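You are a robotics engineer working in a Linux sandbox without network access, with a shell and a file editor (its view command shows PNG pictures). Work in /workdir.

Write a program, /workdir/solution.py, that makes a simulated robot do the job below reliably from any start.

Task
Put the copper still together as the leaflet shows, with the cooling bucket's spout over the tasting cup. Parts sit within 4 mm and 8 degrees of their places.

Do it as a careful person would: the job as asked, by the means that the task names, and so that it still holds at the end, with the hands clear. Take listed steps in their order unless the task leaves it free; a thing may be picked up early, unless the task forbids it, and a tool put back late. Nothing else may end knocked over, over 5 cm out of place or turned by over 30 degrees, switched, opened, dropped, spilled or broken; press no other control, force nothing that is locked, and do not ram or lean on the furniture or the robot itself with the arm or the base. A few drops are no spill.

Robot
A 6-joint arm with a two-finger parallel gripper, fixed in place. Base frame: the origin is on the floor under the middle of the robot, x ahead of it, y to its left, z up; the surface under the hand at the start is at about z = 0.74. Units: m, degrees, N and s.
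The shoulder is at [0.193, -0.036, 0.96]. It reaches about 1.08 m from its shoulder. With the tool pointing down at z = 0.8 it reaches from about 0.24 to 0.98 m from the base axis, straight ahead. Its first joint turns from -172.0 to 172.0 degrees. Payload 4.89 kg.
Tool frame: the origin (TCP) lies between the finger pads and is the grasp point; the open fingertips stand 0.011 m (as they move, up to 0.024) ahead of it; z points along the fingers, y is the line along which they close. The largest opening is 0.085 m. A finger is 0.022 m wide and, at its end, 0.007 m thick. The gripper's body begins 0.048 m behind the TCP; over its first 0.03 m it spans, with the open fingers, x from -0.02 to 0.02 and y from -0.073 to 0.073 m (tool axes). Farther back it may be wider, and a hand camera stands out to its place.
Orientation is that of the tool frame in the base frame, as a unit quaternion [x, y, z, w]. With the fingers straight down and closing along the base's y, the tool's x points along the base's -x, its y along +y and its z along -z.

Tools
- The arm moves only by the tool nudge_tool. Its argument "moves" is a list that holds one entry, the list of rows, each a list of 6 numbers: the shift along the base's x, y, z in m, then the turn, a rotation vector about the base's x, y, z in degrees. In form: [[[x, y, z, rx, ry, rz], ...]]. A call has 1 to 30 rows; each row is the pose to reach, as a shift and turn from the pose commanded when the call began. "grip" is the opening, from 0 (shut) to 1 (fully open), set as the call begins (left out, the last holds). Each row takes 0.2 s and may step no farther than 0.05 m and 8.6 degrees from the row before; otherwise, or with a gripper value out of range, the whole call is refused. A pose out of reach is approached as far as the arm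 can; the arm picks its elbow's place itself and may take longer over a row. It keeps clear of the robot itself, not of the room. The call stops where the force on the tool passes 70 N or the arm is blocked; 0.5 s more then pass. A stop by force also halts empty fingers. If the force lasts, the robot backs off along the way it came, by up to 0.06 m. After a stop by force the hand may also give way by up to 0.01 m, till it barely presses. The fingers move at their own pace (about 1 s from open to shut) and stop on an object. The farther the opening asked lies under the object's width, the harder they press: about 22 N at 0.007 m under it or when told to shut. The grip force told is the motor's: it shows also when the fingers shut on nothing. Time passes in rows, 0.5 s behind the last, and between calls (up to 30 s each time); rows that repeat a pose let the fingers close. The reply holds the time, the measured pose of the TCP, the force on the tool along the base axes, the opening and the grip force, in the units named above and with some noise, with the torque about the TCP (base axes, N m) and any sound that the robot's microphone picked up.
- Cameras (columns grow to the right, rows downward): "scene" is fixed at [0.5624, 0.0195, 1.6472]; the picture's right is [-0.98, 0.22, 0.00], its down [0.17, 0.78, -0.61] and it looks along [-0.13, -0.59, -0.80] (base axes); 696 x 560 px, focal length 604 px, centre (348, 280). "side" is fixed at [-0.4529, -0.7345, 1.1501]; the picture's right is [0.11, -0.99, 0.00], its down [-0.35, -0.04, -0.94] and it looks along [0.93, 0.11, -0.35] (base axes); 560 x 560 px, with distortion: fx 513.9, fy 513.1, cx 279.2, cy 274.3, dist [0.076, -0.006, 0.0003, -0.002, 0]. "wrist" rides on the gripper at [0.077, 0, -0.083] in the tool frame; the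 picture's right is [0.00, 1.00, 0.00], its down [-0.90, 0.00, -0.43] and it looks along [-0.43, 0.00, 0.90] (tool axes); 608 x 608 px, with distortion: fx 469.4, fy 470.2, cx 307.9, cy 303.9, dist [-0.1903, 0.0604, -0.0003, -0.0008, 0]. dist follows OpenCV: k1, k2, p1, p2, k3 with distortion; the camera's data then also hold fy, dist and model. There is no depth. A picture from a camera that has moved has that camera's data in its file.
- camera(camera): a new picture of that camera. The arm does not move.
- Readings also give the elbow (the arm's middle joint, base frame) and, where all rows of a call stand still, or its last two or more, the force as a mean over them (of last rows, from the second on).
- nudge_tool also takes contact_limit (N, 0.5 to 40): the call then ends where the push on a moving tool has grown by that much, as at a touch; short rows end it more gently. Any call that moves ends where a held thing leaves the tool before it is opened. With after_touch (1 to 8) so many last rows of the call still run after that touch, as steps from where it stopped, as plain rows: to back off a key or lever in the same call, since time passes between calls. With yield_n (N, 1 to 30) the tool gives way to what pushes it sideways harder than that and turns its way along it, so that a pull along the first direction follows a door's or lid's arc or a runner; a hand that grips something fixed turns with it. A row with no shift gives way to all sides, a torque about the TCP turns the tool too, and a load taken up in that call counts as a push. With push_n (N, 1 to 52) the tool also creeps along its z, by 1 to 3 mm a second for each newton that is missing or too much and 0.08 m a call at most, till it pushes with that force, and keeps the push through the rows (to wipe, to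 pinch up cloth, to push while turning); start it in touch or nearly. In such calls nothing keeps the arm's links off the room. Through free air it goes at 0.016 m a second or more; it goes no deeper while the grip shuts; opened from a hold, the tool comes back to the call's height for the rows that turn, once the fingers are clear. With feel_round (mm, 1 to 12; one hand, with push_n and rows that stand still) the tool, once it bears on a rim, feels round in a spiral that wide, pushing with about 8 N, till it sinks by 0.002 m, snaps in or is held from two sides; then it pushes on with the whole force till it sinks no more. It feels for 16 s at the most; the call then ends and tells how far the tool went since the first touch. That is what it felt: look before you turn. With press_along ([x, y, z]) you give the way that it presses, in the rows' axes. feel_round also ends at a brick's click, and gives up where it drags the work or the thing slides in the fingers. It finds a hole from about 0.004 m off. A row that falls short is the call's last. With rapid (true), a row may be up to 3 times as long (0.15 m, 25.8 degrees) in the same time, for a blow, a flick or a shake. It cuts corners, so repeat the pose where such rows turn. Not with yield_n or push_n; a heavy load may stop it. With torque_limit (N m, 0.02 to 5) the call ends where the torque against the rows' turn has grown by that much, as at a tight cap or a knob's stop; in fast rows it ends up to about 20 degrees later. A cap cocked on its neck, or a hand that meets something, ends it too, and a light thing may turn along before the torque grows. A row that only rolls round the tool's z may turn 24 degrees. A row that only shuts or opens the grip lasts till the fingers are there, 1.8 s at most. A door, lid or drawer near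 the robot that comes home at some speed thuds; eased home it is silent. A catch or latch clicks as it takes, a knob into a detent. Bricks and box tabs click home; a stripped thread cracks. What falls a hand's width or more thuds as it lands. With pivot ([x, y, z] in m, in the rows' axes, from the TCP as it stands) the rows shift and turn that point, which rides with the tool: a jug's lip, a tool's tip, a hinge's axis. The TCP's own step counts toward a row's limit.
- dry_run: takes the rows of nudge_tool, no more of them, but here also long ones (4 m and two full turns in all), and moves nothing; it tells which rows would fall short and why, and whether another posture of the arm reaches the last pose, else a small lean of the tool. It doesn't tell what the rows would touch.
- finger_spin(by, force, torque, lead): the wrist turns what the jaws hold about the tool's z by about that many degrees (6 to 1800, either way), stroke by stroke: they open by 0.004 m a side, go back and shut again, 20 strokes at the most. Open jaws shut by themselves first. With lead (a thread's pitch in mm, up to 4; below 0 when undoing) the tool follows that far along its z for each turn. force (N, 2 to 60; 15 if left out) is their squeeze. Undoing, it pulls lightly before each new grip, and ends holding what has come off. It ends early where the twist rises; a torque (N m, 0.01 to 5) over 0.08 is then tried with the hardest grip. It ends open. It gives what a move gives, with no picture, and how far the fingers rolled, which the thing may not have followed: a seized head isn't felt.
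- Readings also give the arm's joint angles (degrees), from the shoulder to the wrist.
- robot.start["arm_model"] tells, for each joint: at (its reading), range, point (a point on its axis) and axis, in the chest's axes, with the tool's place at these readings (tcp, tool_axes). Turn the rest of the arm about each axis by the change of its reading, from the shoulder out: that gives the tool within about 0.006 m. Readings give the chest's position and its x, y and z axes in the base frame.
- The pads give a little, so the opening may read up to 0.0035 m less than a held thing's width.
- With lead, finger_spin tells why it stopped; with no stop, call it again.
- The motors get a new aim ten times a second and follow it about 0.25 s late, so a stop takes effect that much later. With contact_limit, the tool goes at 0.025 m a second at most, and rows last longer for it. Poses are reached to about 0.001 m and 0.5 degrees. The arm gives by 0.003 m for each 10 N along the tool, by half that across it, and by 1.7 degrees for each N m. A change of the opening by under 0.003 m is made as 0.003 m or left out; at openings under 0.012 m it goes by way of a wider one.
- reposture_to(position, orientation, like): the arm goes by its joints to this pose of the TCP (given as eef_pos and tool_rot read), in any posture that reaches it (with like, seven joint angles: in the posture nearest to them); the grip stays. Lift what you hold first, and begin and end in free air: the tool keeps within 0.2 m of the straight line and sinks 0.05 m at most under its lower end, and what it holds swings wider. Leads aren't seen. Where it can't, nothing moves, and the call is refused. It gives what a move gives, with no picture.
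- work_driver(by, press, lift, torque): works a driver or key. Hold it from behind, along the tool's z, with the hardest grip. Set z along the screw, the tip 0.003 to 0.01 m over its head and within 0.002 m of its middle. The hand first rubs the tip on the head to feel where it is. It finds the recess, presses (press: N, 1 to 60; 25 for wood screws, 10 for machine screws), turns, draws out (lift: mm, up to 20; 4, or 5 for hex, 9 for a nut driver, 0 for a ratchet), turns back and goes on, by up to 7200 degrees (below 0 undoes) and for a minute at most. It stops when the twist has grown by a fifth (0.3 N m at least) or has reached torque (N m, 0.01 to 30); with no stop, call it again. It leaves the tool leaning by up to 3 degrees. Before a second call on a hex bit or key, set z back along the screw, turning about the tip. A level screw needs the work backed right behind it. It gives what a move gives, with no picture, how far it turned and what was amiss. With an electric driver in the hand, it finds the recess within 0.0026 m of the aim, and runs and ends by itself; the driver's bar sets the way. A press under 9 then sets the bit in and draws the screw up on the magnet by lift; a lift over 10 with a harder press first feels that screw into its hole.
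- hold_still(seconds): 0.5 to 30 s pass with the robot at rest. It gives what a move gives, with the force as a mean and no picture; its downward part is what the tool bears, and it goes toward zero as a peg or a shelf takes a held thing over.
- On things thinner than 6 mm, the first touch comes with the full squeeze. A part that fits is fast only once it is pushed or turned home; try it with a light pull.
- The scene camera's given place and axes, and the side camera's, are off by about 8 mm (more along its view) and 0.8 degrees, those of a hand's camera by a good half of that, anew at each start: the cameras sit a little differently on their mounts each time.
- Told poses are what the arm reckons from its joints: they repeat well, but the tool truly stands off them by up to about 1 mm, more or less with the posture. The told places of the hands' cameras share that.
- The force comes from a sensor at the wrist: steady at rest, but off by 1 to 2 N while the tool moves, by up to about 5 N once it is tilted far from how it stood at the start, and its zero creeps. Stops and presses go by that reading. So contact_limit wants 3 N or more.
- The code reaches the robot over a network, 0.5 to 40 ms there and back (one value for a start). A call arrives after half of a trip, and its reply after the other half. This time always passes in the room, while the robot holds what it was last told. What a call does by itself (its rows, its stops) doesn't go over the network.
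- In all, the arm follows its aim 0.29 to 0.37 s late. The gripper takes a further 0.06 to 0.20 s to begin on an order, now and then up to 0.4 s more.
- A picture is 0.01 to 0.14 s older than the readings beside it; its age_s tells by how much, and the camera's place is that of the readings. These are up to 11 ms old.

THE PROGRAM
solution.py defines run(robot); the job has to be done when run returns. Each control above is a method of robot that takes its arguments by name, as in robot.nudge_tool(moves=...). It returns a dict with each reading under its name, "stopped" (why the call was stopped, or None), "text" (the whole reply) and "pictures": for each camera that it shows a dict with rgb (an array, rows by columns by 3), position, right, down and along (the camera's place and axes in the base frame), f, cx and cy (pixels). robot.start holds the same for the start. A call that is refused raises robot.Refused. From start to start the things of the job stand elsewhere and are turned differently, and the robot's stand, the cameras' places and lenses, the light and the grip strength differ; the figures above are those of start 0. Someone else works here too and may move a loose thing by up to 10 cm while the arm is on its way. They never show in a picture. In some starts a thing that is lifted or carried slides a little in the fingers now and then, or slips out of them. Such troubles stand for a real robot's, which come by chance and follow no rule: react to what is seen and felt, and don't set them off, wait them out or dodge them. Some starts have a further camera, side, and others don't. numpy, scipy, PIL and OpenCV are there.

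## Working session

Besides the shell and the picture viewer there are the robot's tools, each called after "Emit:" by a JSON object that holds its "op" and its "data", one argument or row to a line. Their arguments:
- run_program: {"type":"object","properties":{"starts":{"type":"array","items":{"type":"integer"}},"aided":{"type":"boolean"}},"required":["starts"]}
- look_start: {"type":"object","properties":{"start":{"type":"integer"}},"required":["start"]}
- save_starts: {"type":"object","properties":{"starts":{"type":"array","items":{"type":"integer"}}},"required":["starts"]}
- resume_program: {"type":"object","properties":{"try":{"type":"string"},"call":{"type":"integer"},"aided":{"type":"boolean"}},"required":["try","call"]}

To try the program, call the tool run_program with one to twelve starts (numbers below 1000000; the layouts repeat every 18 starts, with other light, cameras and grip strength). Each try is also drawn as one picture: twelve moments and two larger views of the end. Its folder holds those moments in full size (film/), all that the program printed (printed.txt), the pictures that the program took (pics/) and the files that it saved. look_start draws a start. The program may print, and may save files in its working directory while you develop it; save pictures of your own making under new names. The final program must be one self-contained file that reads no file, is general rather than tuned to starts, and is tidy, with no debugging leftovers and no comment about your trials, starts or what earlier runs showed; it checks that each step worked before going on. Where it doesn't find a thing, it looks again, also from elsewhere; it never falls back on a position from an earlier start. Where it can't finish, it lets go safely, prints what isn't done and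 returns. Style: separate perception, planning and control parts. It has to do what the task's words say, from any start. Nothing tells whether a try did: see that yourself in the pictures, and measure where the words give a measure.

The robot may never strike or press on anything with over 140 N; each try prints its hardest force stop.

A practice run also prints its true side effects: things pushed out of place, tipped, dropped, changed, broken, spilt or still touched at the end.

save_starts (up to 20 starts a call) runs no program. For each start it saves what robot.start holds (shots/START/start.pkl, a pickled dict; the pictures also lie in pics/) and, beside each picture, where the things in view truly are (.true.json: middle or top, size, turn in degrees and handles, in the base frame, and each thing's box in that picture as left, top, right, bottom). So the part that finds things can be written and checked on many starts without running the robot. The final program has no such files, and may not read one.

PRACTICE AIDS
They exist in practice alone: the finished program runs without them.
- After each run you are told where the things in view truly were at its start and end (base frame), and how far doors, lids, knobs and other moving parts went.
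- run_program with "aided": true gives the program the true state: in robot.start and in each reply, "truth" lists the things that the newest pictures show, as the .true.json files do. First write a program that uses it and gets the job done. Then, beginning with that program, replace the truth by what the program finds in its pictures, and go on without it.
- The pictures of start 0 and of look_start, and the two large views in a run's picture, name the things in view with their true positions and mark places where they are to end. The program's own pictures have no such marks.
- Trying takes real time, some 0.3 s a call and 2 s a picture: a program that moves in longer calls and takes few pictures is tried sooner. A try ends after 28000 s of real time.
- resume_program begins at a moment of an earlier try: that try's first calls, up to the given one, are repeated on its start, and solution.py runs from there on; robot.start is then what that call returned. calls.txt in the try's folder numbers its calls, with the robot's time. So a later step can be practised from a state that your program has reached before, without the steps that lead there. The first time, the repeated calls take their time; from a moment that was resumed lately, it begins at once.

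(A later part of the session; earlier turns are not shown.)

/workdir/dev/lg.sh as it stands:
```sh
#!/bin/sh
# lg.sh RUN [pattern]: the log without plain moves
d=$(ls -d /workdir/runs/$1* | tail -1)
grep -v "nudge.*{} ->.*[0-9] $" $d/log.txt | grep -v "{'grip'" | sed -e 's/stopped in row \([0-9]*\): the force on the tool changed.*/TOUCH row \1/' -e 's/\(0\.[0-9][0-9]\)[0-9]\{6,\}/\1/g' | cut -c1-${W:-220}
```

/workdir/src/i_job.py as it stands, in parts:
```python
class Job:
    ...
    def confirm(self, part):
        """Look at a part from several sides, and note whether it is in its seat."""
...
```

Emit:
{"op": "run_program", "data": {
  "starts": [112,113,114,115,116,117,118,119,120,121,122,123],
  "aided": true
}}

```text
start 112: the program ran to its end; ended at 829 s after 354 calls; force stops 0; side effects: none; picture: runs/026_start112/film.png
truly, at the start (base frame, m): still base middle [0.607, -0.113, 0.79], turned 8.0 degrees; spirit burner middle [0.546, 0.053, 0.754], turned -55.0 degrees; wick holder middle [0.624, -0.598, 0.754], turned -65.0 degrees; tasting cup middle [0.644, -0.541, 0.76], turned 117.0 degrees; iron trivet middle [0.835, -0.125, 0.775], turned -81.0 degrees; copper boiler middle [0.894, 0.034, 0.79], turned -123.0 degrees; copper dome middle [0.9, 0.209, 0.778], turned 50.0 degrees; cooling bucket middle [0.684, -0.407, 0.782], turned 165.0 degrees; copper coil middle [0.525, -0.318, 0.792], turned -12.0 degrees; swan neck pipe middle [0.784, -0.415, 0.792], turned -89.0 degrees; thermometer middle [0.694, -0.32, 0.755], turned 70.0 degrees
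truly, at the end (base frame, m): still base middle [0.607, -0.113, 0.79], turned 8.0 degrees; spirit burner middle [0.542, -0.11, 0.774], turned -71.0 degrees; wick holder middle [0.541, -0.109, 0.792], turned -60.0 degrees; tasting cup middle [0.693, -0.148, 0.78], turned 97.0 degrees; iron trivet middle [0.545, -0.111, 0.795], turned -112.0 degrees; copper boiler middle [0.542, -0.11, 0.872], turned -120.0 degrees; copper dome middle [0.542, -0.111, 0.946], turned 44.0 degrees; cooling bucket middle [0.688, -0.106, 0.875], turned 9.0 degrees; copper coil middle [0.686, -0.091, 0.896], turned 8.0 degrees; swan neck pipe middle [0.613, -0.101, 0.975], turned 8.0 degrees; thermometer middle [0.542, -0.112, 1.009], turned 106.0 degrees
truly, parts that move: sixth red game bead slides from 0 (shut) to 228 (open) mm: 0 at the start, 0 to 0 on the way, 0 at the end; fifth red game bead slides from 0 (shut) to 228 (open) mm: 0 at the start, 0 to 0 on the way, 0 at the end; fourth red game bead slides from 0 (shut) to 228 (open) mm: 0 at the start, 0 to 0 on the way, 0 at the end
The still is assembled.

start 113: the program ran to its end; ended at 792 s after 350 calls; force stops 0; side effects: none; picture: runs/026_start113/film.png
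truly, at the start (base frame, m): still base middle [0.607, -0.003, 0.79], turned -168.0 degrees; spirit burner middle [0.701, 0.174, 0.754], turned -99.0 degrees; wick holder middle [0.828, -0.091, 0.754], turned -13.0 degrees; tasting cup middle [0.649, -0.159, 0.76], turned 100.0 degrees; iron trivet middle [0.6, 0.277, 0.775], turned -85.0 degrees; copper boiler middle [0.8, 0.288, 0.79], turned -107.0 degrees; copper dome middle [0.636, 0.5, 0.778], turned 16.0 degrees; cooling bucket middle [0.546, -0.197, 0.782], turned -146.0 degrees; copper coil middle [0.557, -0.345, 0.792], turned -171.0 degrees; swan neck pipe middle [0.785, -0.23, 0.792], turned -82.0 degrees; thermometer middle [0.684, -0.477, 0.755], turned -22.0 degrees
truly, at the end (base frame, m): still base middle [0.607, -0.003, 0.79], turned -168.0 degrees; spirit burner middle [0.673, -0.001, 0.774], turned -99.0 degrees; wick holder middle [0.673, -0.001, 0.792], turned -8.0 degrees; tasting cup middle [0.519, 0.026, 0.78], turned 38.0 degrees; iron trivet middle [0.677, 0.001, 0.795], turned -48.0 degrees; copper boiler middle [0.674, -0.002, 0.872], turned -106.0 degrees; copper dome middle [0.674, -0.001, 0.946], turned 9.0 degrees; cooling bucket middle [0.527, -0.016, 0.875], turned -168.0 degrees; copper coil middle [0.532, -0.032, 0.896], turned -168.0 degrees; swan neck pipe middle [0.603, -0.016, 0.975], turned -168.0 degrees; thermometer middle [0.674, -0.002, 1.009], turned 23.0 degrees
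truly, parts that move: sixth red game bead slides from 0 (shut) to 228 (open) mm: 0 at the start, 0 to 0 on the way, 0 at the end; fifth cream game bead slides from 0 (shut) to 228 (open) mm: 0 at the start, 0 to 0 on the way, 0 at the end; fifth red game bead slides from 0 (shut) to 228 (open) mm: 0 at the start, 0 to 0 on the way, 0 at the end
The still is assembled.

start 114: the program ran to its end; ended at 1023 s after 420 calls; force stops 0; side effects: none; picture: runs/026_start114/film.png
truly, at the start (base frame, m): still base middle [0.6, -0.386, 0.79], turned -37.0 degrees; spirit burner middle [0.696, -0.23, 0.754], turned 48.0 degrees; wick holder middle [0.405, -0.917, 0.754], turned 126.0 degrees; tasting cup middle [0.354, -0.444, 0.76], turned 34.0 degrees; iron trivet middle [0.813, -0.324, 0.775], turned -163.0 degrees; copper boiler middle [0.952, -0.516, 0.79], turned 144.0 degrees; copper dome middle [0.872, -0.111, 0.778], turned 27.0 degrees; cooling bucket middle [0.502, -0.534, 0.782], turned 95.0 degrees; copper coil middle [0.342, -0.71, 0.792], turned -111.0 degrees; swan neck pipe middle [0.565, -0.643, 0.792], turned -141.0 degrees; thermometer middle [0.264, -0.742, 0.755], turned 148.0 degrees
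truly, at the end (base frame, m): still base middle [0.6, -0.386, 0.79], turned -37.0 degrees; spirit burner middle [0.556, -0.337, 0.774], turned 49.0 degrees; wick holder middle [0.556, -0.337, 0.792], turned 138.0 degrees; tasting cup middle [0.635, -0.472, 0.78], turned -163.0 degrees; iron trivet middle [0.557, -0.341, 0.795], turned -157.0 degrees; copper boiler middle [0.555, -0.337, 0.872], turned 127.0 degrees; copper dome middle [0.555, -0.336, 0.946], turned 28.0 degrees; cooling bucket middle [0.662, -0.438, 0.875], turned -34.0 degrees; copper coil middle [0.67, -0.425, 0.896], turned -127.0 degrees; swan neck pipe middle [0.612, -0.38, 0.975], turned -37.0 degrees; thermometer middle [0.555, -0.337, 1.009], turned -173.0 degrees
truly, parts that move: sixth red game bead slides from 0 (shut) to 228 (open) mm: 0 at the start, 0 to 0 on the way, 0 at the end; fifth red game bead slides from 0 (shut) to 228 (open) mm: 0 at the start, 0 to 0 on the way, 0 at the end; fourth red game bead slides from 0 (shut) to 228 (open) mm: 0 at the start, 0 to 0 on the way, 0 at the end; fifth cream game bead slides from 0 (shut) to 228 (open) mm: 0 at the start, 0 to 0 on the way, 0 at the end
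Step 2: stopped in row 13: the held thing left the tool; the commanded pose is now the measured one.
Step 5: stopped in row 6: the held thing left the tool; the commanded pose is now the measured one.
The still is assembled.

start 115: the program ran to its end; ended at 879 s after 387 calls; force stops 0; side effects: none; picture: runs/026_start115/film.png
truly, at the start (base frame, m): still base middle [0.463, -0.282, 0.79], turned -167.0 degrees; spirit burner middle [0.866, -0.196, 0.754], turned 133.0 degrees; wick holder middle [0.294, -0.816, 0.754], turned -115.0 degrees; tasting cup middle [0.315, -0.601, 0.76], turned 152.0 degrees; iron trivet middle [0.684, -0.162, 0.775], turned -134.0 degrees; copper boiler middle [0.77, -0.447, 0.79], turned -16.0 degrees; copper dome middle [0.647, 0.02, 0.778], turned 67.0 degrees; cooling bucket middle [0.398, -0.531, 0.782], turned -100.0 degrees; copper coil middle [0.23, -0.526, 0.792], turned -115.0 degrees; swan neck pipe middle [0.501, -0.596, 0.792], turned -140.0 degrees; thermometer middle [0.299, -0.497, 0.755], turned 135.0 degrees; pipe stand middle [0.466, -0.625, 0.769], turned -140.0 degrees
truly, at the end (base frame, m): still base middle [0.463, -0.282, 0.79], turned -167.0 degrees; spirit burner middle [0.529, -0.279, 0.774], turned 134.0 degrees; wick holder middle [0.529, -0.278, 0.792], turned -108.0 degrees; tasting cup middle [0.375, -0.255, 0.78], turned 147.0 degrees; iron trivet middle [0.529, -0.283, 0.795], turned -167.0 degrees; copper boiler middle [0.529, -0.278, 0.872], turned -13.0 degrees; copper dome middle [0.529, -0.278, 0.946], turned 57.0 degrees; cooling bucket middle [0.383, -0.296, 0.875], turned -167.0 degrees; copper coil middle [0.387, -0.312, 0.896], turned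 -77.0 degrees; swan neck pipe middle [0.459, -0.295, 0.975], turned -167.0 degrees; thermometer middle [0.528, -0.278, 1.009], turned -147.0 degrees
truly, parts that move: fifth red game bead slides from 0 (shut) to 228 (open) mm: 0 at the start, 0 to 0 on the way, 0 at the end; fourth red game bead slides from 0 (shut) to 228 (open) mm: 0 at the start, 0 to 0 on the way, 0 at the end; third red game bead slides from 0 (shut) to 228 (open) mm: 0 at the start, 0 to 0 on the way, 0 at the end
The still is assembled.

start 116: the program ran to its end; ended at 887 s after 375 calls; force stops 0; side effects: none; picture: runs/026_start116/film.png
truly, at the start (base frame, m): still base middle [0.786, -0.03, 0.79], turned -5.0 degrees; spirit burner middle [0.916, 0.399, 0.754], turned -60.0 degrees; wick holder middle [0.739, -0.27, 0.754], turned -32.0 degrees; tasting cup middle [0.758, -0.352, 0.76], turned -71.0 degrees; iron trivet middle [0.69, 0.223, 0.775], turned -155.0 degrees; copper boiler middle [0.986, 0.223, 0.79], turned 136.0 degrees; copper dome middle [0.834, 0.372, 0.778], turned 11.0 degrees; cooling bucket middle [0.879, -0.539, 0.782], turned -28.0 degrees; copper coil middle [0.835, -0.302, 0.792], turned -6.0 degrees; swan neck pipe middle [0.931, -0.257, 0.792], turned -94.0 degrees; thermometer middle [0.771, -0.462, 0.755], turned 30.0 degrees
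truly, at the end (base frame, m): still base middle [0.786, -0.03, 0.79], turned -5.0 degrees; spirit burner middle [0.722, -0.013, 0.774], turned -66.0 degrees; wick holder middle [0.722, -0.012, 0.792], turned -37.0 degrees; tasting cup middle [0.861, -0.083, 0.78], turned -160.0 degrees; iron trivet middle [0.724, -0.014, 0.795], turned -125.0 degrees; copper boiler middle [0.722, -0.012, 0.872], turned 119.0 degrees; copper dome middle [0.722, -0.012, 0.946], turned 0.0 degrees; cooling bucket middle [0.866, -0.04, 0.875], turned -2.0 degrees; copper coil middle [0.867, -0.025, 0.896], turned -6.0 degrees; swan neck pipe middle [0.793, -0.018, 0.975], turned -5.0 degrees; thermometer middle [0.722, -0.012, 1.009], turned 45.0 degrees
truly, parts that move: sixth cream game bead slides from 0 (shut) to 228 (open) mm: 0 at the start, 0 to 0 on the way, 0 at the end; sixth red game bead slides from 0 (shut) to 228 (open) mm: 0 at the start, 0 to 0 on the way, 0 at the end; fifth cream game bead slides from 0 (shut) to 228 (open) mm: 0 at the start, 0 to 0 on the way, 0 at the end
Step 6: the dome is not in the fingers.
The still is assembled.

start 117: the program ran to its end; ended at 774 s after 346 calls; force stops 0; side effects: none; picture: runs/026_start117/film.png
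truly, at the start (base frame, m): still base middle [0.602, 0.245, 0.79], turned -155.0 degrees; spirit burner middle [0.757, 0.602, 0.754], turned 4.0 degrees; wick holder middle [0.733, -0.191, 0.766], turned 79.0 degrees; tasting cup middle [0.615, 0.011, 0.76], turned 80.0 degrees; iron trivet middle [0.54, 0.478, 0.775], turned -36.0 degrees; copper boiler middle [0.876, 0.361, 0.79], turned 73.0 degrees; copper dome middle [0.714, 0.468, 0.778], turned 143.0 degrees; cooling bucket middle [0.511, 0.001, 0.782], turned -68.0 degrees; copper coil middle [0.552, -0.213, 0.792], turned 98.0 degrees; swan neck pipe middle [0.729, -0.056, 0.792], turned -100.0 degrees; thermometer middle [0.808, 0.127, 0.755], turned 78.0 degrees
truly, at the end (base frame, m): still base middle [0.602, 0.245, 0.79], turned -155.0 degrees; spirit burner middle [0.667, 0.262, 0.774], turned -37.0 degrees; wick holder middle [0.667, 0.261, 0.792], turned 83.0 degrees; tasting cup middle [0.51, 0.253, 0.78], turned 26.0 degrees; iron trivet middle [0.668, 0.265, 0.795], turned -34.0 degrees; copper boiler middle [0.666, 0.262, 0.872], turned 72.0 degrees; copper dome middle [0.667, 0.262, 0.946], turned 135.0 degrees; cooling bucket middle [0.527, 0.215, 0.875], turned -155.0 degrees; copper coil middle [0.535, 0.2, 0.896], turned 115.0 degrees; swan neck pipe middle [0.602, 0.231, 0.975], turned -155.0 degrees; thermometer middle [0.667, 0.261, 1.009], turned 50.0 degrees
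truly, parts that move: sixth cream game bead slides from 0 (shut) to 228 (open) mm: 0 at the start, 0 to 0 on the way, 0 at the end; sixth red game bead slides from 0 (shut) to 228 (open) mm: 0 at the start, 0 to 0 on the way, 0 at the end; third cream game bead slides from 0 (shut) to 228 (open) mm: 0 at the start, 0 to 0 on the way, 0 at the end; third red game bead slides from 0 (shut) to 228 (open) mm: 0 at the start, 0 to 0 on the way, 0 at the end
The still is assembled.

start 118: the program ran to its end; ended at 788 s after 349 calls; force stops 0; side effects: none; picture: runs/026_start118/film.png
truly, at the start (base frame, m): still base middle [0.563, -0.246, 0.79], turned -50.0 degrees; spirit burner middle [0.736, -0.15, 0.754], turned 39.0 degrees; wick holder middle [0.396, -0.792, 0.754], turned 113.0 degrees; tasting cup middle [0.234, -0.693, 0.76], turned 75.0 degrees; iron trivet middle [0.713, -0.422, 0.775], turned 43.0 degrees; copper boiler middle [0.963, -0.129, 0.79], turned -136.0 degrees; copper dome middle [0.826, -0.186, 0.778], turned 159.0 degrees; cooling bucket middle [0.46, -0.457, 0.782], turned -125.0 degrees; copper coil middle [0.243, -0.46, 0.792], turned 69.0 degrees; swan neck pipe middle [0.485, -0.592, 0.792], turned -135.0 degrees; thermometer middle [0.401, -0.506, 0.755], turned -153.0 degrees
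truly, at the end (base frame, m): still base middle [0.563, -0.246, 0.79], turned -50.0 degrees; spirit burner middle [0.529, -0.187, 0.774], turned 40.0 degrees; wick holder middle [0.529, -0.187, 0.792], turned 112.0 degrees; tasting cup middle [0.579, -0.336, 0.78], turned -154.0 degrees; iron trivet middle [0.526, -0.188, 0.795], turned 71.0 degrees; copper boiler middle [0.529, -0.189, 0.872], turned -145.0 degrees; copper dome middle [0.529, -0.189, 0.946], turned 164.0 degrees; cooling bucket middle [0.611, -0.309, 0.875], turned -49.0 degrees; copper coil middle [0.624, -0.299, 0.896], turned 131.0 degrees; swan neck pipe middle [0.576, -0.244, 0.975], turned -49.0 degrees; thermometer middle [0.529, -0.189, 1.009], turned -148.0 degrees
truly, parts that move: third red game bead slides from 0 (shut) to 228 (open) mm: 0 at the start, 0 to 0 on the way, 0 at the end; third cream game bead slides from 0 (shut) to 228 (open) mm: 0 at the start, 0 to 0 on the way, 0 at the end; second red game bead slides from 0 (shut) to 228 (open) mm: 0 at the start, 0 to 0 on the way, 0 at the end
The still is assembled.

start 119: the program ran to its end; ended at 865 s after 374 calls; force stops 0; side effects: none; picture: runs/026_start119/film.png
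truly, at the start (base frame, m): still base middle [0.56, -0.128, 0.79], turned -1.0 degrees; spirit burner middle [0.568, 0.006, 0.754], turned -9.0 degrees; wick holder middle [0.732, -0.527, 0.754], turned -57.0 degrees; tasting cup middle [0.758, -0.262, 0.76], turned 59.0 degrees; iron trivet middle [0.695, 0.067, 0.775], turned -17.0 degrees; copper boiler middle [0.78, -0.085, 0.79], turned -100.0 degrees; copper dome middle [0.931, 0.008, 0.778], turned -67.0 degrees; cooling bucket middle [0.536, -0.579, 0.782], turned -49.0 degrees; copper coil middle [0.578, -0.305, 0.792], turned -163.0 degrees; swan neck pipe middle [0.785, -0.427, 0.792], turned -90.0 degrees; thermometer middle [0.699, -0.458, 0.755], turned 81.0 degrees
truly, at the end (base frame, m): still base middle [0.56, -0.128, 0.79], turned -1.0 degrees; spirit burner middle [0.496, -0.116, 0.774], turned -2.0 degrees; wick holder middle [0.496, -0.116, 0.792], turned -64.0 degrees; tasting cup middle [0.64, -0.176, 0.78], turned 4.0 degrees; iron trivet middle [0.495, -0.113, 0.795], turned 0.0 degrees; copper boiler middle [0.496, -0.116, 0.872], turned -104.0 degrees; copper dome middle [0.495, -0.117, 0.946], turned -65.0 degrees; cooling bucket middle [0.639, -0.133, 0.875], turned 0.0 degrees; copper coil middle [0.639, -0.117, 0.896], turned 179.0 degrees; swan neck pipe middle [0.567, -0.117, 0.975], turned 0.0 degrees; thermometer middle [0.496, -0.117, 1.009], turned 112.0 degrees
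truly, parts that move: fifth red game bead slides from 0 (shut) to 228 (open) mm: 0 at the start, 0 to 0 on the way, 0 at the end
The still is assembled.

start 120: the program ran to its end; ended at 1560 s after 622 calls; force stops 0; side effects: none; picture: runs/026_start120/film.png
truly, at the start (base frame, m): still base middle [0.546, -0.297, 0.79], turned -38.0 degrees; spirit burner middle [0.928, -0.222, 0.754], turned -48.0 degrees; wick holder middle [0.702, -0.51, 0.754], turned -52.0 degrees; tasting cup middle [0.443, -0.394, 0.76], turned -34.0 degrees; iron trivet middle [0.718, -0.16, 0.775], turned -129.0 degrees; copper boiler middle [0.882, -0.386, 0.79], turned -37.0 degrees; copper dome middle [1.055, -0.105, 0.778], turned 123.0 degrees; cooling bucket middle [0.368, -0.614, 0.782], turned 142.0 degrees; copper coil middle [0.359, -0.759, 0.792], turned -143.0 degrees; swan neck pipe middle [0.562, -0.611, 0.792], turned -137.0 degrees; thermometer middle [0.537, -0.697, 0.755], turned -37.0 degrees
truly, at the end (base frame, m): still base middle [0.546, -0.297, 0.79], turned -38.0 degrees; spirit burner middle [0.501, -0.248, 0.774], turned -54.0 degrees; wick holder middle [0.501, -0.248, 0.792], turned -78.0 degrees; tasting cup middle [0.58, -0.383, 0.78], turned -101.0 degrees; iron trivet middle [0.502, -0.252, 0.795], turned -158.0 degrees; copper boiler middle [0.501, -0.249, 0.872], turned -6.0 degrees; copper dome middle [0.501, -0.249, 0.946], turned 96.0 degrees; cooling bucket middle [0.606, -0.35, 0.875], turned -37.0 degrees; copper coil middle [0.615, -0.338, 0.896], turned -127.0 degrees; swan neck pipe middle [0.557, -0.292, 0.975], turned -38.0 degrees; thermometer middle [0.501, -0.249, 1.009], turned -34.0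 degrees
truly, parts that move: sixth cream game bead slides from 0 (shut) to 228 (open) mm: 0 at the start, 0 to 0 on the way, 0 at the end; fifth cream game bead slides from 0 (shut) to 228 (open) mm: 0 at the start, 0 to 0 on the way, 0 at the end; fourth red game bead slides from 0 (shut) to 228 (open) mm: 0 at the start, 0 to 0 on the way, 0 at the end; fourth cream game bead slides from 0 (shut) to 228 (open) mm: 0 at the start, 0 to 0 on the way, 0 at the end
Step 3: the wick holder wasn't there.
Step 3: stopped in row 7: the held thing left the tool; the commanded pose is now the measured one.
Step 5: stopped in row 8: the held thing left the tool; the commanded pose is now the measured one.
The still is assembled.

start 121: the program ran to its end; ended at 832 s after 364 calls; force stops 0; side effects: none; picture: runs/026_start121/film.png
truly, at the start (base frame, m): still base middle [0.512, -0.289, 0.79], turned 139.0 degrees; spirit burner middle [0.717, -0.1, 0.754], turned -157.0 degrees; wick holder middle [0.467, -0.442, 0.754], turned 63.0 degrees; tasting cup middle [0.404, -0.421, 0.76], turned -163.0 degrees; iron trivet middle [0.735, -0.251, 0.775], turned 81.0 degrees; copper boiler middle [0.96, -0.381, 0.79], turned -61.0 degrees; copper dome middle [0.629, -0.171, 0.778], turned 132.0 degrees; cooling bucket middle [0.303, -0.31, 0.782], turned -156.0 degrees; copper coil middle [0.607, -0.507, 0.792], turned -28.0 degrees; swan neck pipe middle [0.482, -0.594, 0.792], turned -131.0 degrees; thermometer middle [0.471, -0.714, 0.755], turned 140.0 degrees
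truly, at the end (base frame, m): still base middle [0.512, -0.289, 0.79], turned 139.0 degrees; spirit burner middle [0.553, -0.341, 0.774], turned -162.0 degrees; wick holder middle [0.553, -0.341, 0.792], turned 63.0 degrees; tasting cup middle [0.482, -0.201, 0.78], turned -54.0 degrees; iron trivet middle [0.551, -0.337, 0.795], turned 19.0 degrees; copper boiler middle [0.552, -0.34, 0.872], turned -76.0 degrees; copper dome middle [0.552, -0.34, 0.946], turned 134.0 degrees; cooling bucket middle [0.455, -0.232, 0.875], turned 139.0 degrees; copper coil middle [0.444, -0.244, 0.896], turned -42.0 degrees; swan neck pipe middle [0.498, -0.293, 0.975], turned 139.0 degrees; thermometer middle [0.553, -0.339, 1.009], turned 137.0 degrees
truly, parts that move: third cream game bead slides from 0 (shut) to 228 (open) mm: 0 at the start, 0 to 0 on the way, 0 at the end; second cream game bead slides from 0 (shut) to 228 (open) mm: 0 at the start, 0 to 0 on the way, 0 at the end
Step 5: the boiler wasn't there.
The still is assembled.

start 122: the program ran to its end; ended at 779 s after 345 calls; force stops 0; side effects: none; picture: runs/026_start122/film.png
truly, at the start (base frame, m): still base middle [0.53, -0.357, 0.79], turned 147.0 degrees; spirit burner middle [0.733, -0.027, 0.754], turned 130.0 degrees; wick holder middle [0.318, -0.639, 0.754], turned 58.0 degrees; tasting cup middle [0.427, -0.469, 0.76], turned -98.0 degrees; iron trivet middle [0.587, -0.152, 0.775], turned -144.0 degrees; copper boiler middle [0.803, -0.305, 0.79], turned 151.0 degrees; copper dome middle [0.978, -0.234, 0.778], turned 103.0 degrees; cooling bucket middle [0.73, -0.482, 0.782], turned 117.0 degrees; copper coil middle [0.388, -0.577, 0.792], turned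 29.0 degrees; swan neck pipe middle [0.465, -0.644, 0.792], turned -131.0 degrees; thermometer middle [0.357, -0.45, 0.755], turned 19.0 degrees
truly, at the end (base frame, m): still base middle [0.53, -0.357, 0.79], turned 147.0 degrees; spirit burner middle [0.579, -0.403, 0.774], turned 119.0 degrees; wick holder middle [0.578, -0.403, 0.792], turned 59.0 degrees; tasting cup middle [0.489, -0.274, 0.78], turned -169.0 degrees; iron trivet middle [0.576, -0.406, 0.795], turned 147.0 degrees; copper boiler middle [0.578, -0.403, 0.872], turned 156.0 degrees; copper dome middle [0.579, -0.402, 0.946], turned 100.0 degrees; cooling bucket middle [0.464, -0.31, 0.875], turned 147.0 degrees; copper coil middle [0.457, -0.323, 0.896], turned 57.0 degrees; swan neck pipe middle [0.519, -0.363, 0.975], turned 147.0 degrees; thermometer middle [0.579, -0.402, 1.009], turned 19.0 degrees
truly, parts that move: sixth red game bead slides from 0 (shut) to 228 (open) mm: 0 at the start, 0 to 0 on the way, 0 at the end; fifth red game bead slides from 0 (shut) to 228 (open) mm: 0 at the start, 0 to 0 on the way, 0 at the end; fourth cream game bead slides from 0 (shut) to 228 (open) mm: 0 at the start, 0 to 0 on the way, 0 at the end
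The still is assembled.

start 123: the program ran to its end; ended at 989 s after 418 calls; force stops 0; side effects: none; picture: runs/026_start123/film.png
truly, at the start (base frame, m): still base middle [0.521, -0.473, 0.79], turned 137.0 degrees; spirit burner middle [0.634, -0.045, 0.754], turned -57.0 degrees; wick holder middle [0.567, -0.689, 0.754], turned -22.0 degrees; tasting cup middle [0.271, -0.766, 0.76], turned 134.0 degrees; iron trivet middle [0.613, -0.247, 0.775], turned 6.0 degrees; copper boiler middle [0.72, -0.399, 0.79], turned 138.0 degrees; copper dome middle [0.857, -0.31, 0.778], turned 108.0 degrees; cooling bucket middle [0.357, -0.579, 0.782], turned -12.0 degrees; copper coil middle [0.181, -0.534, 0.792], turned -89.0 degrees; swan neck pipe middle [0.463, -0.768, 0.792], turned -139.0 degrees; thermometer middle [0.354, -0.739, 0.755], turned 138.0 degrees
truly, at the end (base frame, m): still base middle [0.521, -0.473, 0.79], turned 137.0 degrees; spirit burner middle [0.56, -0.526, 0.774], turned -56.0 degrees; wick holder middle [0.56, -0.526, 0.792], turned -30.0 degrees; tasting cup middle [0.495, -0.385, 0.78], turned 81.0 degrees; iron trivet middle [0.559, -0.522, 0.795], turned 17.0 degrees; copper boiler middle [0.56, -0.527, 0.872], turned 143.0 degrees; copper dome middle [0.561, -0.527, 0.946], turned 106.0 degrees; cooling bucket middle [0.464, -0.415, 0.875], turned 137.0 degrees; copper coil middle [0.454, -0.427, 0.896], turned -44.0 degrees; swan neck pipe middle [0.508, -0.477, 0.975], turned 137.0 degrees; thermometer middle [0.56, -0.527, 1.009], turned 153.0 degrees
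Step 5: stopped in row 4: the held thing left the tool; the commanded pose is now the measured one.
Step 6: the dome is not in the fingers.
The still is assembled.
```

```bash
cd /workdir; for r in 114 116 120 123; do echo "== $r"; W=175 sh dev/lg.sh 026_start$r | grep "raised\|find .*=>\|choose_rest\|examine\|confirm.*False\|check_still\|relocate\|pick_out" | awk '/raised/{f=1} f' | grep -v "take raised\|fetch raised"; done; echo; cat runs/026*/log.txt | grep -c "confirm.*=> False"; for d in runs/026*; do awk '/check_still/{f=1} f' $d/log.txt | grep -c "\] confirm [a-z ]*$" ; done | tr '\n' ' '
```

```text
== 114
[81 t206 c54] seat raised Mishap('stopped in row 13: the held thing left the tool; the commanded pose is now the measured one') 
[93 t242 c62] pick_out tasting cup    => 0.47 (654.7,-549.0,738.6 y-7.1 t0.7)
[103 t285 c65] examine tasting cup  => True 0.81 tasting  (654.5,-548.8,738.6 y-7.1 t0.7) err[0.0, 0.2, -0.7] truth(y47.0 t0 z[0.74, 0.78])
[103 t285 c65] find tasting cup  => tasting  (654.5,-548.8,738.6 y-7.1 t0.7) err[0.0, 0.2, -0.7] truth(y47.0 t0 z[0.74, 0.78])
[103 t285 c66] check_still 
[216 t553 c88] seat raised Mishap('stopped in row 6: the held thing left the tool; the commanded pose is now the measured one') 
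[225 t568 c94] pick_out boiler    => 0.91 (930.0,-520.3,740.0 y-9.8 t0.0)
[231 t588 c97] examine boiler  => True 0.85 boiler (930.3,-520.3,740.0 y-9.8 t0.0) err[0.3, 0.7, 0.1] truth(y139.0 t0 z[0.74, 0.84])
[231 t588 c97] find boiler  => boiler (930.3,-520.3,740.0 y-9.8 t0.0) err[0.3, 0.7, 0.1] truth(y139.0 t0 z[0.74, 0.84])
[407 t972 c123] check_still 
== 116
[210 t496 c86] pick_out dome    => 0.93 (832.5,372.9,740.0 y4.7 t0.0)
[219 t530 c89] examine dome  => True 0.87 dome (832.5,373.0,740.0 y4.7 t0.0) err[-1.5, 0.0, 0.0] truth(y10.0 t0 z[0.74, 0.816])
[219 t530 c89] find dome  => dome (832.5,373.0,740.0 y4.7 t0.0) err[-1.5, 0.0, 0.0] truth(y10.0 t0 z[0.74, 0.816])
[365 t853 c112] check_still 
== 120
[210 t537 c114] reach_for raised Mishap("the wick holder wasn't there") 
[222 t572 c122] choose_rest   => part (752.1,53.9,744.7 y-115.0 t61.5) tool (746.0,50.9,771.9 y-163.1 t161.0)
[238 t615 c124] examine wick holder  => True 0.68 wick hol (752.2,53.9,744.5 y-115.7 t61.4) err[0.8, 0.0, -0.2] truth(y-68.0 t63 z[0.734, 0.77])
[252 t650 c129] seat raised Mishap('stopped in row 7: the held thing left the tool; the commanded pose is now the measured one') 
[264 t683 c135] pick_out wick holder    => 0.84 (648.5,35.4,762.0 y4.7 t135.1)
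[275 t726 c137] examine wick holder  => True 0.72 wick hol (648.5,35.4,762.0 y2.8 t135.1) err[0.8, -0.1, 0.8] truth(y-90.0 t135 z[0.731, 0.773])
[275 t726 c137] find wick holder  => wick hol (648.5,35.4,762.0 y2.8 t135.1) err[0.8, -0.1, 0.8] truth(y-90.0 t135 z[0.731, 0.773])
[288 t757 c142] choose_rest   => part (632.7,20.6,744.7 y-152.7 t61.5) tool (632.6,19.6,768.6 y-176.2 t141.9)
[304 t798 c144] examine wick holder  => True 0.77 wick hol (632.1,20.9,745.5 y-152.8 t63.0) err[0.8, 0.0, 0.4] truth(y-73.0 t63 z[0.731, 0.772])
[315 t827 c154] choose_rest   => part (620.0,20.0,740.0 y180.0 t0.0) tool (632.6,16.5,770.8 y165.0 t140.1)
[330 t869 c156] examine wick holder  => True 0.85 wick hol (620.2,19.8,739.8 y-180.0 t0.3) err[0.2, -0.1, 0.3] truth(y-70.0 t0 z[0.74, 0.769])
[401 t1020 c170] seat raised Mishap('stopped in row 8: the held thing left the tool; the commanded pose is now the measured one') 
[411 t1044 c176] pick_out boiler    => 0.81 (842.2,-396.9,740.0 y-9.7 t0.0)
[420 t1079 c180] examine boiler  => True 0.79 boiler (842.2,-396.6,740.0 y-9.7 t0.0) err[0.2, 0.4, 0.1] truth(y-8.0 t0 z[0.74, 0.84])
[420 t1079 c180] find boiler  => boiler (842.2,-396.6,740.0 y-9.7 t0.0) err[0.2, 0.4, 0.1] truth(y-8.0 t0 z[0.74, 0.84])
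[420 t1079 c180] check_still 
[611 t1521 c213] check_still 
== 123
[173 t403 c76] seat raised Mishap('stopped in row 4: the held thing left the tool; the commanded pose is now the measured one') 
[185 t432 c82] pick_out boiler    => 0.85 (697.2,-426.2,740.0 y-2.6 t0.0)
[195 t472 c86] examine boiler  => True 0.85 boiler (697.5,-426.0,740.0 y-2.6 t0.0) err[0.5, 1.0, 0.1] truth(y138.0 t0 z[0.74, 0.84])
[195 t472 c86] find boiler  => boiler (697.5,-426.0,740.0 y-2.6 t0.0) err[0.5, 1.0, 0.1] truth(y138.0 t0 z[0.74, 0.84])
[195 t472 c87] check_still 
[254 t614 c101] pick_out dome    => 0.85 (856.7,-307.9,740.0 y16.8 t0.0)
[264 t652 c103] examine dome  => True 0.82 dome (857.1,-307.7,740.0 y16.8 t0.0) err[0.1, 1.3, 0.0] truth(y105.0 t0 z[0.74, 0.816])
[264 t652 c103] find dome  => dome (857.1,-307.7,740.0 y16.8 t0.0) err[0.1, 1.3, 0.0] truth(y105.0 t0 z[0.74, 0.816])
[407 t954 c127] check_still 

0
0 0 9 0 0 0 0 0 6 0 0 6 
```

```bash
cd /workdir && W=185 sh dev/lg.sh 026_start120 | sed -n '/take wick/,/^\[25[0-9]/p' | grep -v "follow still\|fetch\|reach_for wick holder *$\|take wick" | head -70
```

```text
[188 t475 c102]    cam 74
[188 t475 c102] follow wick holder  => True 0.86 wick hol (702.2,-509.9,740.0 y-11.2 t0.0) err[0.2, 0.1, 0.5] truth(y-52.0 t0 z[0.74, 0.769])
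[191 t480 c102]    cam 75
[191 t480 c102] follow wick holder  => False 2.5054175139772806e-05 wick hol (702.2,-509.9,740.0 y-11.2 t0.0) err[-51.8, -31.9, 3.5] truth(y-61.0 t90 z[0.739, 0.763])
[192 t483 c102] relocate wick holder
[192 t483 c102] find wick holder 
[196 t495 c102]    cam 76
[199 t502 c102]    cam 77
[202 t510 c102]    cam 78
[202 t510 c112] pick_out wick holder    => 0.68 (766.6,-471.4,751.0 y-60.8 t90.0)
[204 t522 c112]    cam 79
[207 t530 c112]    cam 80
[210 t537 c112]    cam 81
[210 t537 c114] examine wick holder  => True 0.68 wick hol (766.4,-471.0,751.0 y-60.3 t90.0) err[0.4, -0.4, -0.0] truth(y-61.0 t90 z[0.739, 0.763])
[210 t537 c114] find wick holder  => wick hol (766.4,-471.0,751.0 y-60.3 t90.0) err[0.4, -0.4, -0.0] truth(y-61.0 t90 z[0.739, 0.763])
[210 t537 c114] reach_for raised Mishap("the wick holder wasn't there") 
[210 t537 c114] take raised Mishap("the wick holder wasn't there") 
[210 t537 c117] choose_hold wick holder => wick holder w22 tool (750.6,-481.4,771.3 y-150.9 t169.4) part (766.4,-471.0,751.0 y-60.3 t90.0)
[214 t558 c117]    cam 82
[214 t558 c117] follow wick holder  => True 0.72 wick hol (766.4,-470.9,751.0 y-61.0 t90.0) err[0.4, -0.3, -0.0] truth(y-61.0 t90 z[0.739, 0.763])
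[217 t562 c117]    cam 83
[217 t562 c117] follow wick holder  => True 0.77 wick hol (766.9,-470.7,751.0 y-61.3 t90.0) err[0.8, -0.0, -0.0] truth(y-61.0 t90 z[0.739, 0.763])
[219 t567 c118]     nudge 15 [5.0, 6.3, -39.1, -0.0, 0.3, -0.0] {'contact_limit': 4} -> [0.7507, -0.4806, 0.7714] F [0.1, 0.1, 0.0] M [-0.02, 0.0, -0.01] g 0.0336 0.0 
[221 t572 c118]     nudge 12 [0.0, 0.0, 40.0, 0.0, 0.0, 0.0] {'contact_limit': 15} -> [0.751, -0.4804, 0.8112] F [0.1, 0.4, -1.2] M [-0.06, -0.01, -0.02] g 0.0216 37.7 
[222 t572 c118]    cam 84
[222 t572 c118] look  => hold (-17.9,10.3,18.9 y-31.5 t99.7) part (766.8,-470.1,790.7 y-61.1 t89.9) err[1.8, 0.5, -0.3] truth(y-61.0 t90 z[0.778, 0.803])
[222 t572 c118] seat 
[222 t572 c118] seat  => False
[222 t572 c118] set_down 
[222 t572 c122] choose_rest   => part (752.1,53.9,744.7 y-115.0 t61.5) tool (746.0,50.9,771.9 y-163.1 t161.0)
[227 t590 c122]    cam 85
[227 t590 c123] look  => hold (-17.9,10.3,18.9 y-31.5 t99.7) part (751.8,53.6,769.8 y-115.5 t61.2) err[1.5, -0.3, 0.2] truth(y-68.0 t61 z[0.759, 0.796])
[228 t592 c123]     nudge 7 [0.2, 0.1, -17.2, 0.3, -0.3, 0.3] {'contact_limit': 5} -> [0.7455, 0.0508, 0.7797] F [-0.1, -0.2, -0.2] M [0.01, -0.04, 0.01] g 0.0216 37.9 
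[229 t594 c123]     nudge 5 [0.4, 0.1, -5.3, -0.1, 0.3, 0.2] {'contact_limit': 4} -> [0.7467, 0.0514, 0.7748] F [0.5, -0.2, 0.6] M [0.02, 0.0, 0.0] g 0.0216 37.7 
[230 t596 c123]     nudge 25 [-0.3, -0.2, -14.9, 0.1, -0.0, -0.1] {'contact_limit': 3} -> [0.7464, 0.0514, 0.7717] F [-0.1, -0.5, 0.5] M [0.04, -0.05, 0.0] g 0.0216 37.6 TOUCH row 9
[230 t596 c123] release 
[235 t606 c123]    cam 86
[238 t615 c123]    cam 87
[238 t615 c124] examine wick holder  => True 0.68 wick hol (752.2,53.9,744.5 y-115.7 t61.4) err[0.8, 0.0, -0.2] truth(y-68.0 t63 z[0.734, 0.77])
[238 t615 c128] choose_hold wick holder => wick holder w22 tool (722.4,44.6,767.6 y-165.6 t148.6) part (752.2,53.9,744.5 y-115.7 t61.4)
[243 t634 c128]    cam 88
[243 t634 c128] follow wick holder  => True 0.82 wick hol (752.3,54.4,744.5 y-115.7 t61.4) err[0.9, 0.5, -0.2] truth(y-68.0 t63 z[0.734, 0.77])
[246 t638 c128]    cam 89
[246 t638 c128] follow wick holder  => True 0.81 wick hol (752.6,54.0,744.5 y-117.2 t61.4) err[1.0, 0.4, -0.2] truth(y-68.0 t63 z[0.734, 0.77])
[248 t643 c129]     nudge 15 [20.2, 5.9, -34.3, -0.4, 0.2, -0.2] {'contact_limit': 4} -> [0.7231, 0.045, 0.7673] F [-0.2, 0.7, -0.7] M [-0.1, -0.05, -0.08] g 0.0336 0.0 
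[250 t648 c129]     nudge 12 [0.0, 0.0, 40.0, 0.0, 0.0, 0.0] {'contact_limit': 15} -> [0.723, 0.0452, 0.8073] F [0.0, 1.3, -1.5] M [-0.16, -0.08, -0.15] g 0.0216 37.7 
[280 t742 c138]    cam 97
[280 t742 c138] follow wick holder  => True 0.74 wick hol (649.0,35.3,762.0 y2.1 t135.1) err[1.2, -0.1, 0.8] truth(y-90.0 t135 z[0.731, 0.773])
[283 t747 c138]    cam 98
[283 t747 c138] follow wick holder  => True 0.72 wick hol (649.3,35.5,762.0 y1.2 t135.1) err[1.5, 0.3, 0.8] truth(y-90.0 t135 z[0.731, 0.773])
[285 t752 c138]     nudge 15 [22.6, 8.4, -32.3, -0.3, 0.4, 0.2] {'contact_limit': 4} -> [0.6281, 0.0266, 0.7691] F [0.1, 1.3, -0.5] M [-0.17, -0.02, -0.14] g 0.0336 0.1 
[287 t757 c138]     nudge 12 [0.0, 0.0, 40.0, 0.0, 0.0, 0.0] {'contact_limit': 15} -> [0.628, 0.0265, 0.8092] F [0.3, 1.3, -1.5] M [-0.13, -0.05, -0.14] g 0.0216 37.4 
[288 t757 c138]    cam 99
[288 t757 c139] look  => hold (-20.2,5.4,11.5 y162.3 t80.4) part (649.3,35.3,802.4 y0.8 t134.3) err[1.5, 0.0, 1.2] truth(y-90.0 t135 z[0.771, 0.813])
[288 t757 c139] seat 
[288 t757 c139] seat  => False
[288 t757 c139] set_down 
[288 t757 c142] choose_rest   => part (632.7,20.6,744.7 y-152.7 t61.5) tool (632.6,19.6,768.6 y-176.2 t141.9)
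[293 t772 c142]    cam 100
[293 t772 c143] look  => hold (-20.2,5.4,11.5 y162.3 t80.4) part (632.3,20.6,770.0 y-152.8 t61.8) err[1.2, 0.0, -0.8] truth(y-73.0 t62 z[0.758, 0.798])
[294 t774 c143]     nudge 7 [0.5, 0.0, -17.2, -0.1, 0.2, 0.2] {'contact_limit': 5} -> [0.6333, 0.0197, 0.7766] F [0.6, -0.3, 0.2] M [0.01, 0.0, -0.02] g 0.0216 37.8 
[295 t776 c143]     nudge 5 [-0.7, -0.1, -5.5, 0.3, 0.0, -0.2] {'contact_limit': 4} -> [0.6322, 0.0198, 0.7709] F [0.3, 0.5, 0.1] M [-0.07, -0.02, 0.05] g 0.0216 37.9 
[296 t778 c143]     nudge 24 [0.1, -0.1, -14.3, 0.1, 0.0, -0.1] {'contact_limit': 3} -> [0.6322, 0.0195, 0.7681] F [0.2, 0.6, 0.0] M [-0.07, 0.0, 0.05] g 0.0216 38.0 TOUCH row 8
[296 t778 c143] release 
[301 t789 c143]    cam 101
[304 t798 c143]    cam 102
[304 t798 c144] examine wick holder  => True 0.77 wick hol (632.1,20.9,745.5 y-152.8 t63.0) err[0.8, 0.0, 0.4] truth(y-73.0 t63 z[0.731, 0.772])
[304 t798 c148] choose_hold wick holder => wick holder w22 tool (610.8,20.7,770.6 y178.3 t157.0) part (632.1,20.9,745.5 y-152.8 t63.0)
[307 t813 c148]    cam 103
[307 t813 c148] follow wick holder  => True 0.78 wick hol (631.8,20.9,745.5 y-153.0 t63.0) err[0.5, 0.0, 0.4] truth(y-73.0 t63 z[0.731, 0.772])
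```

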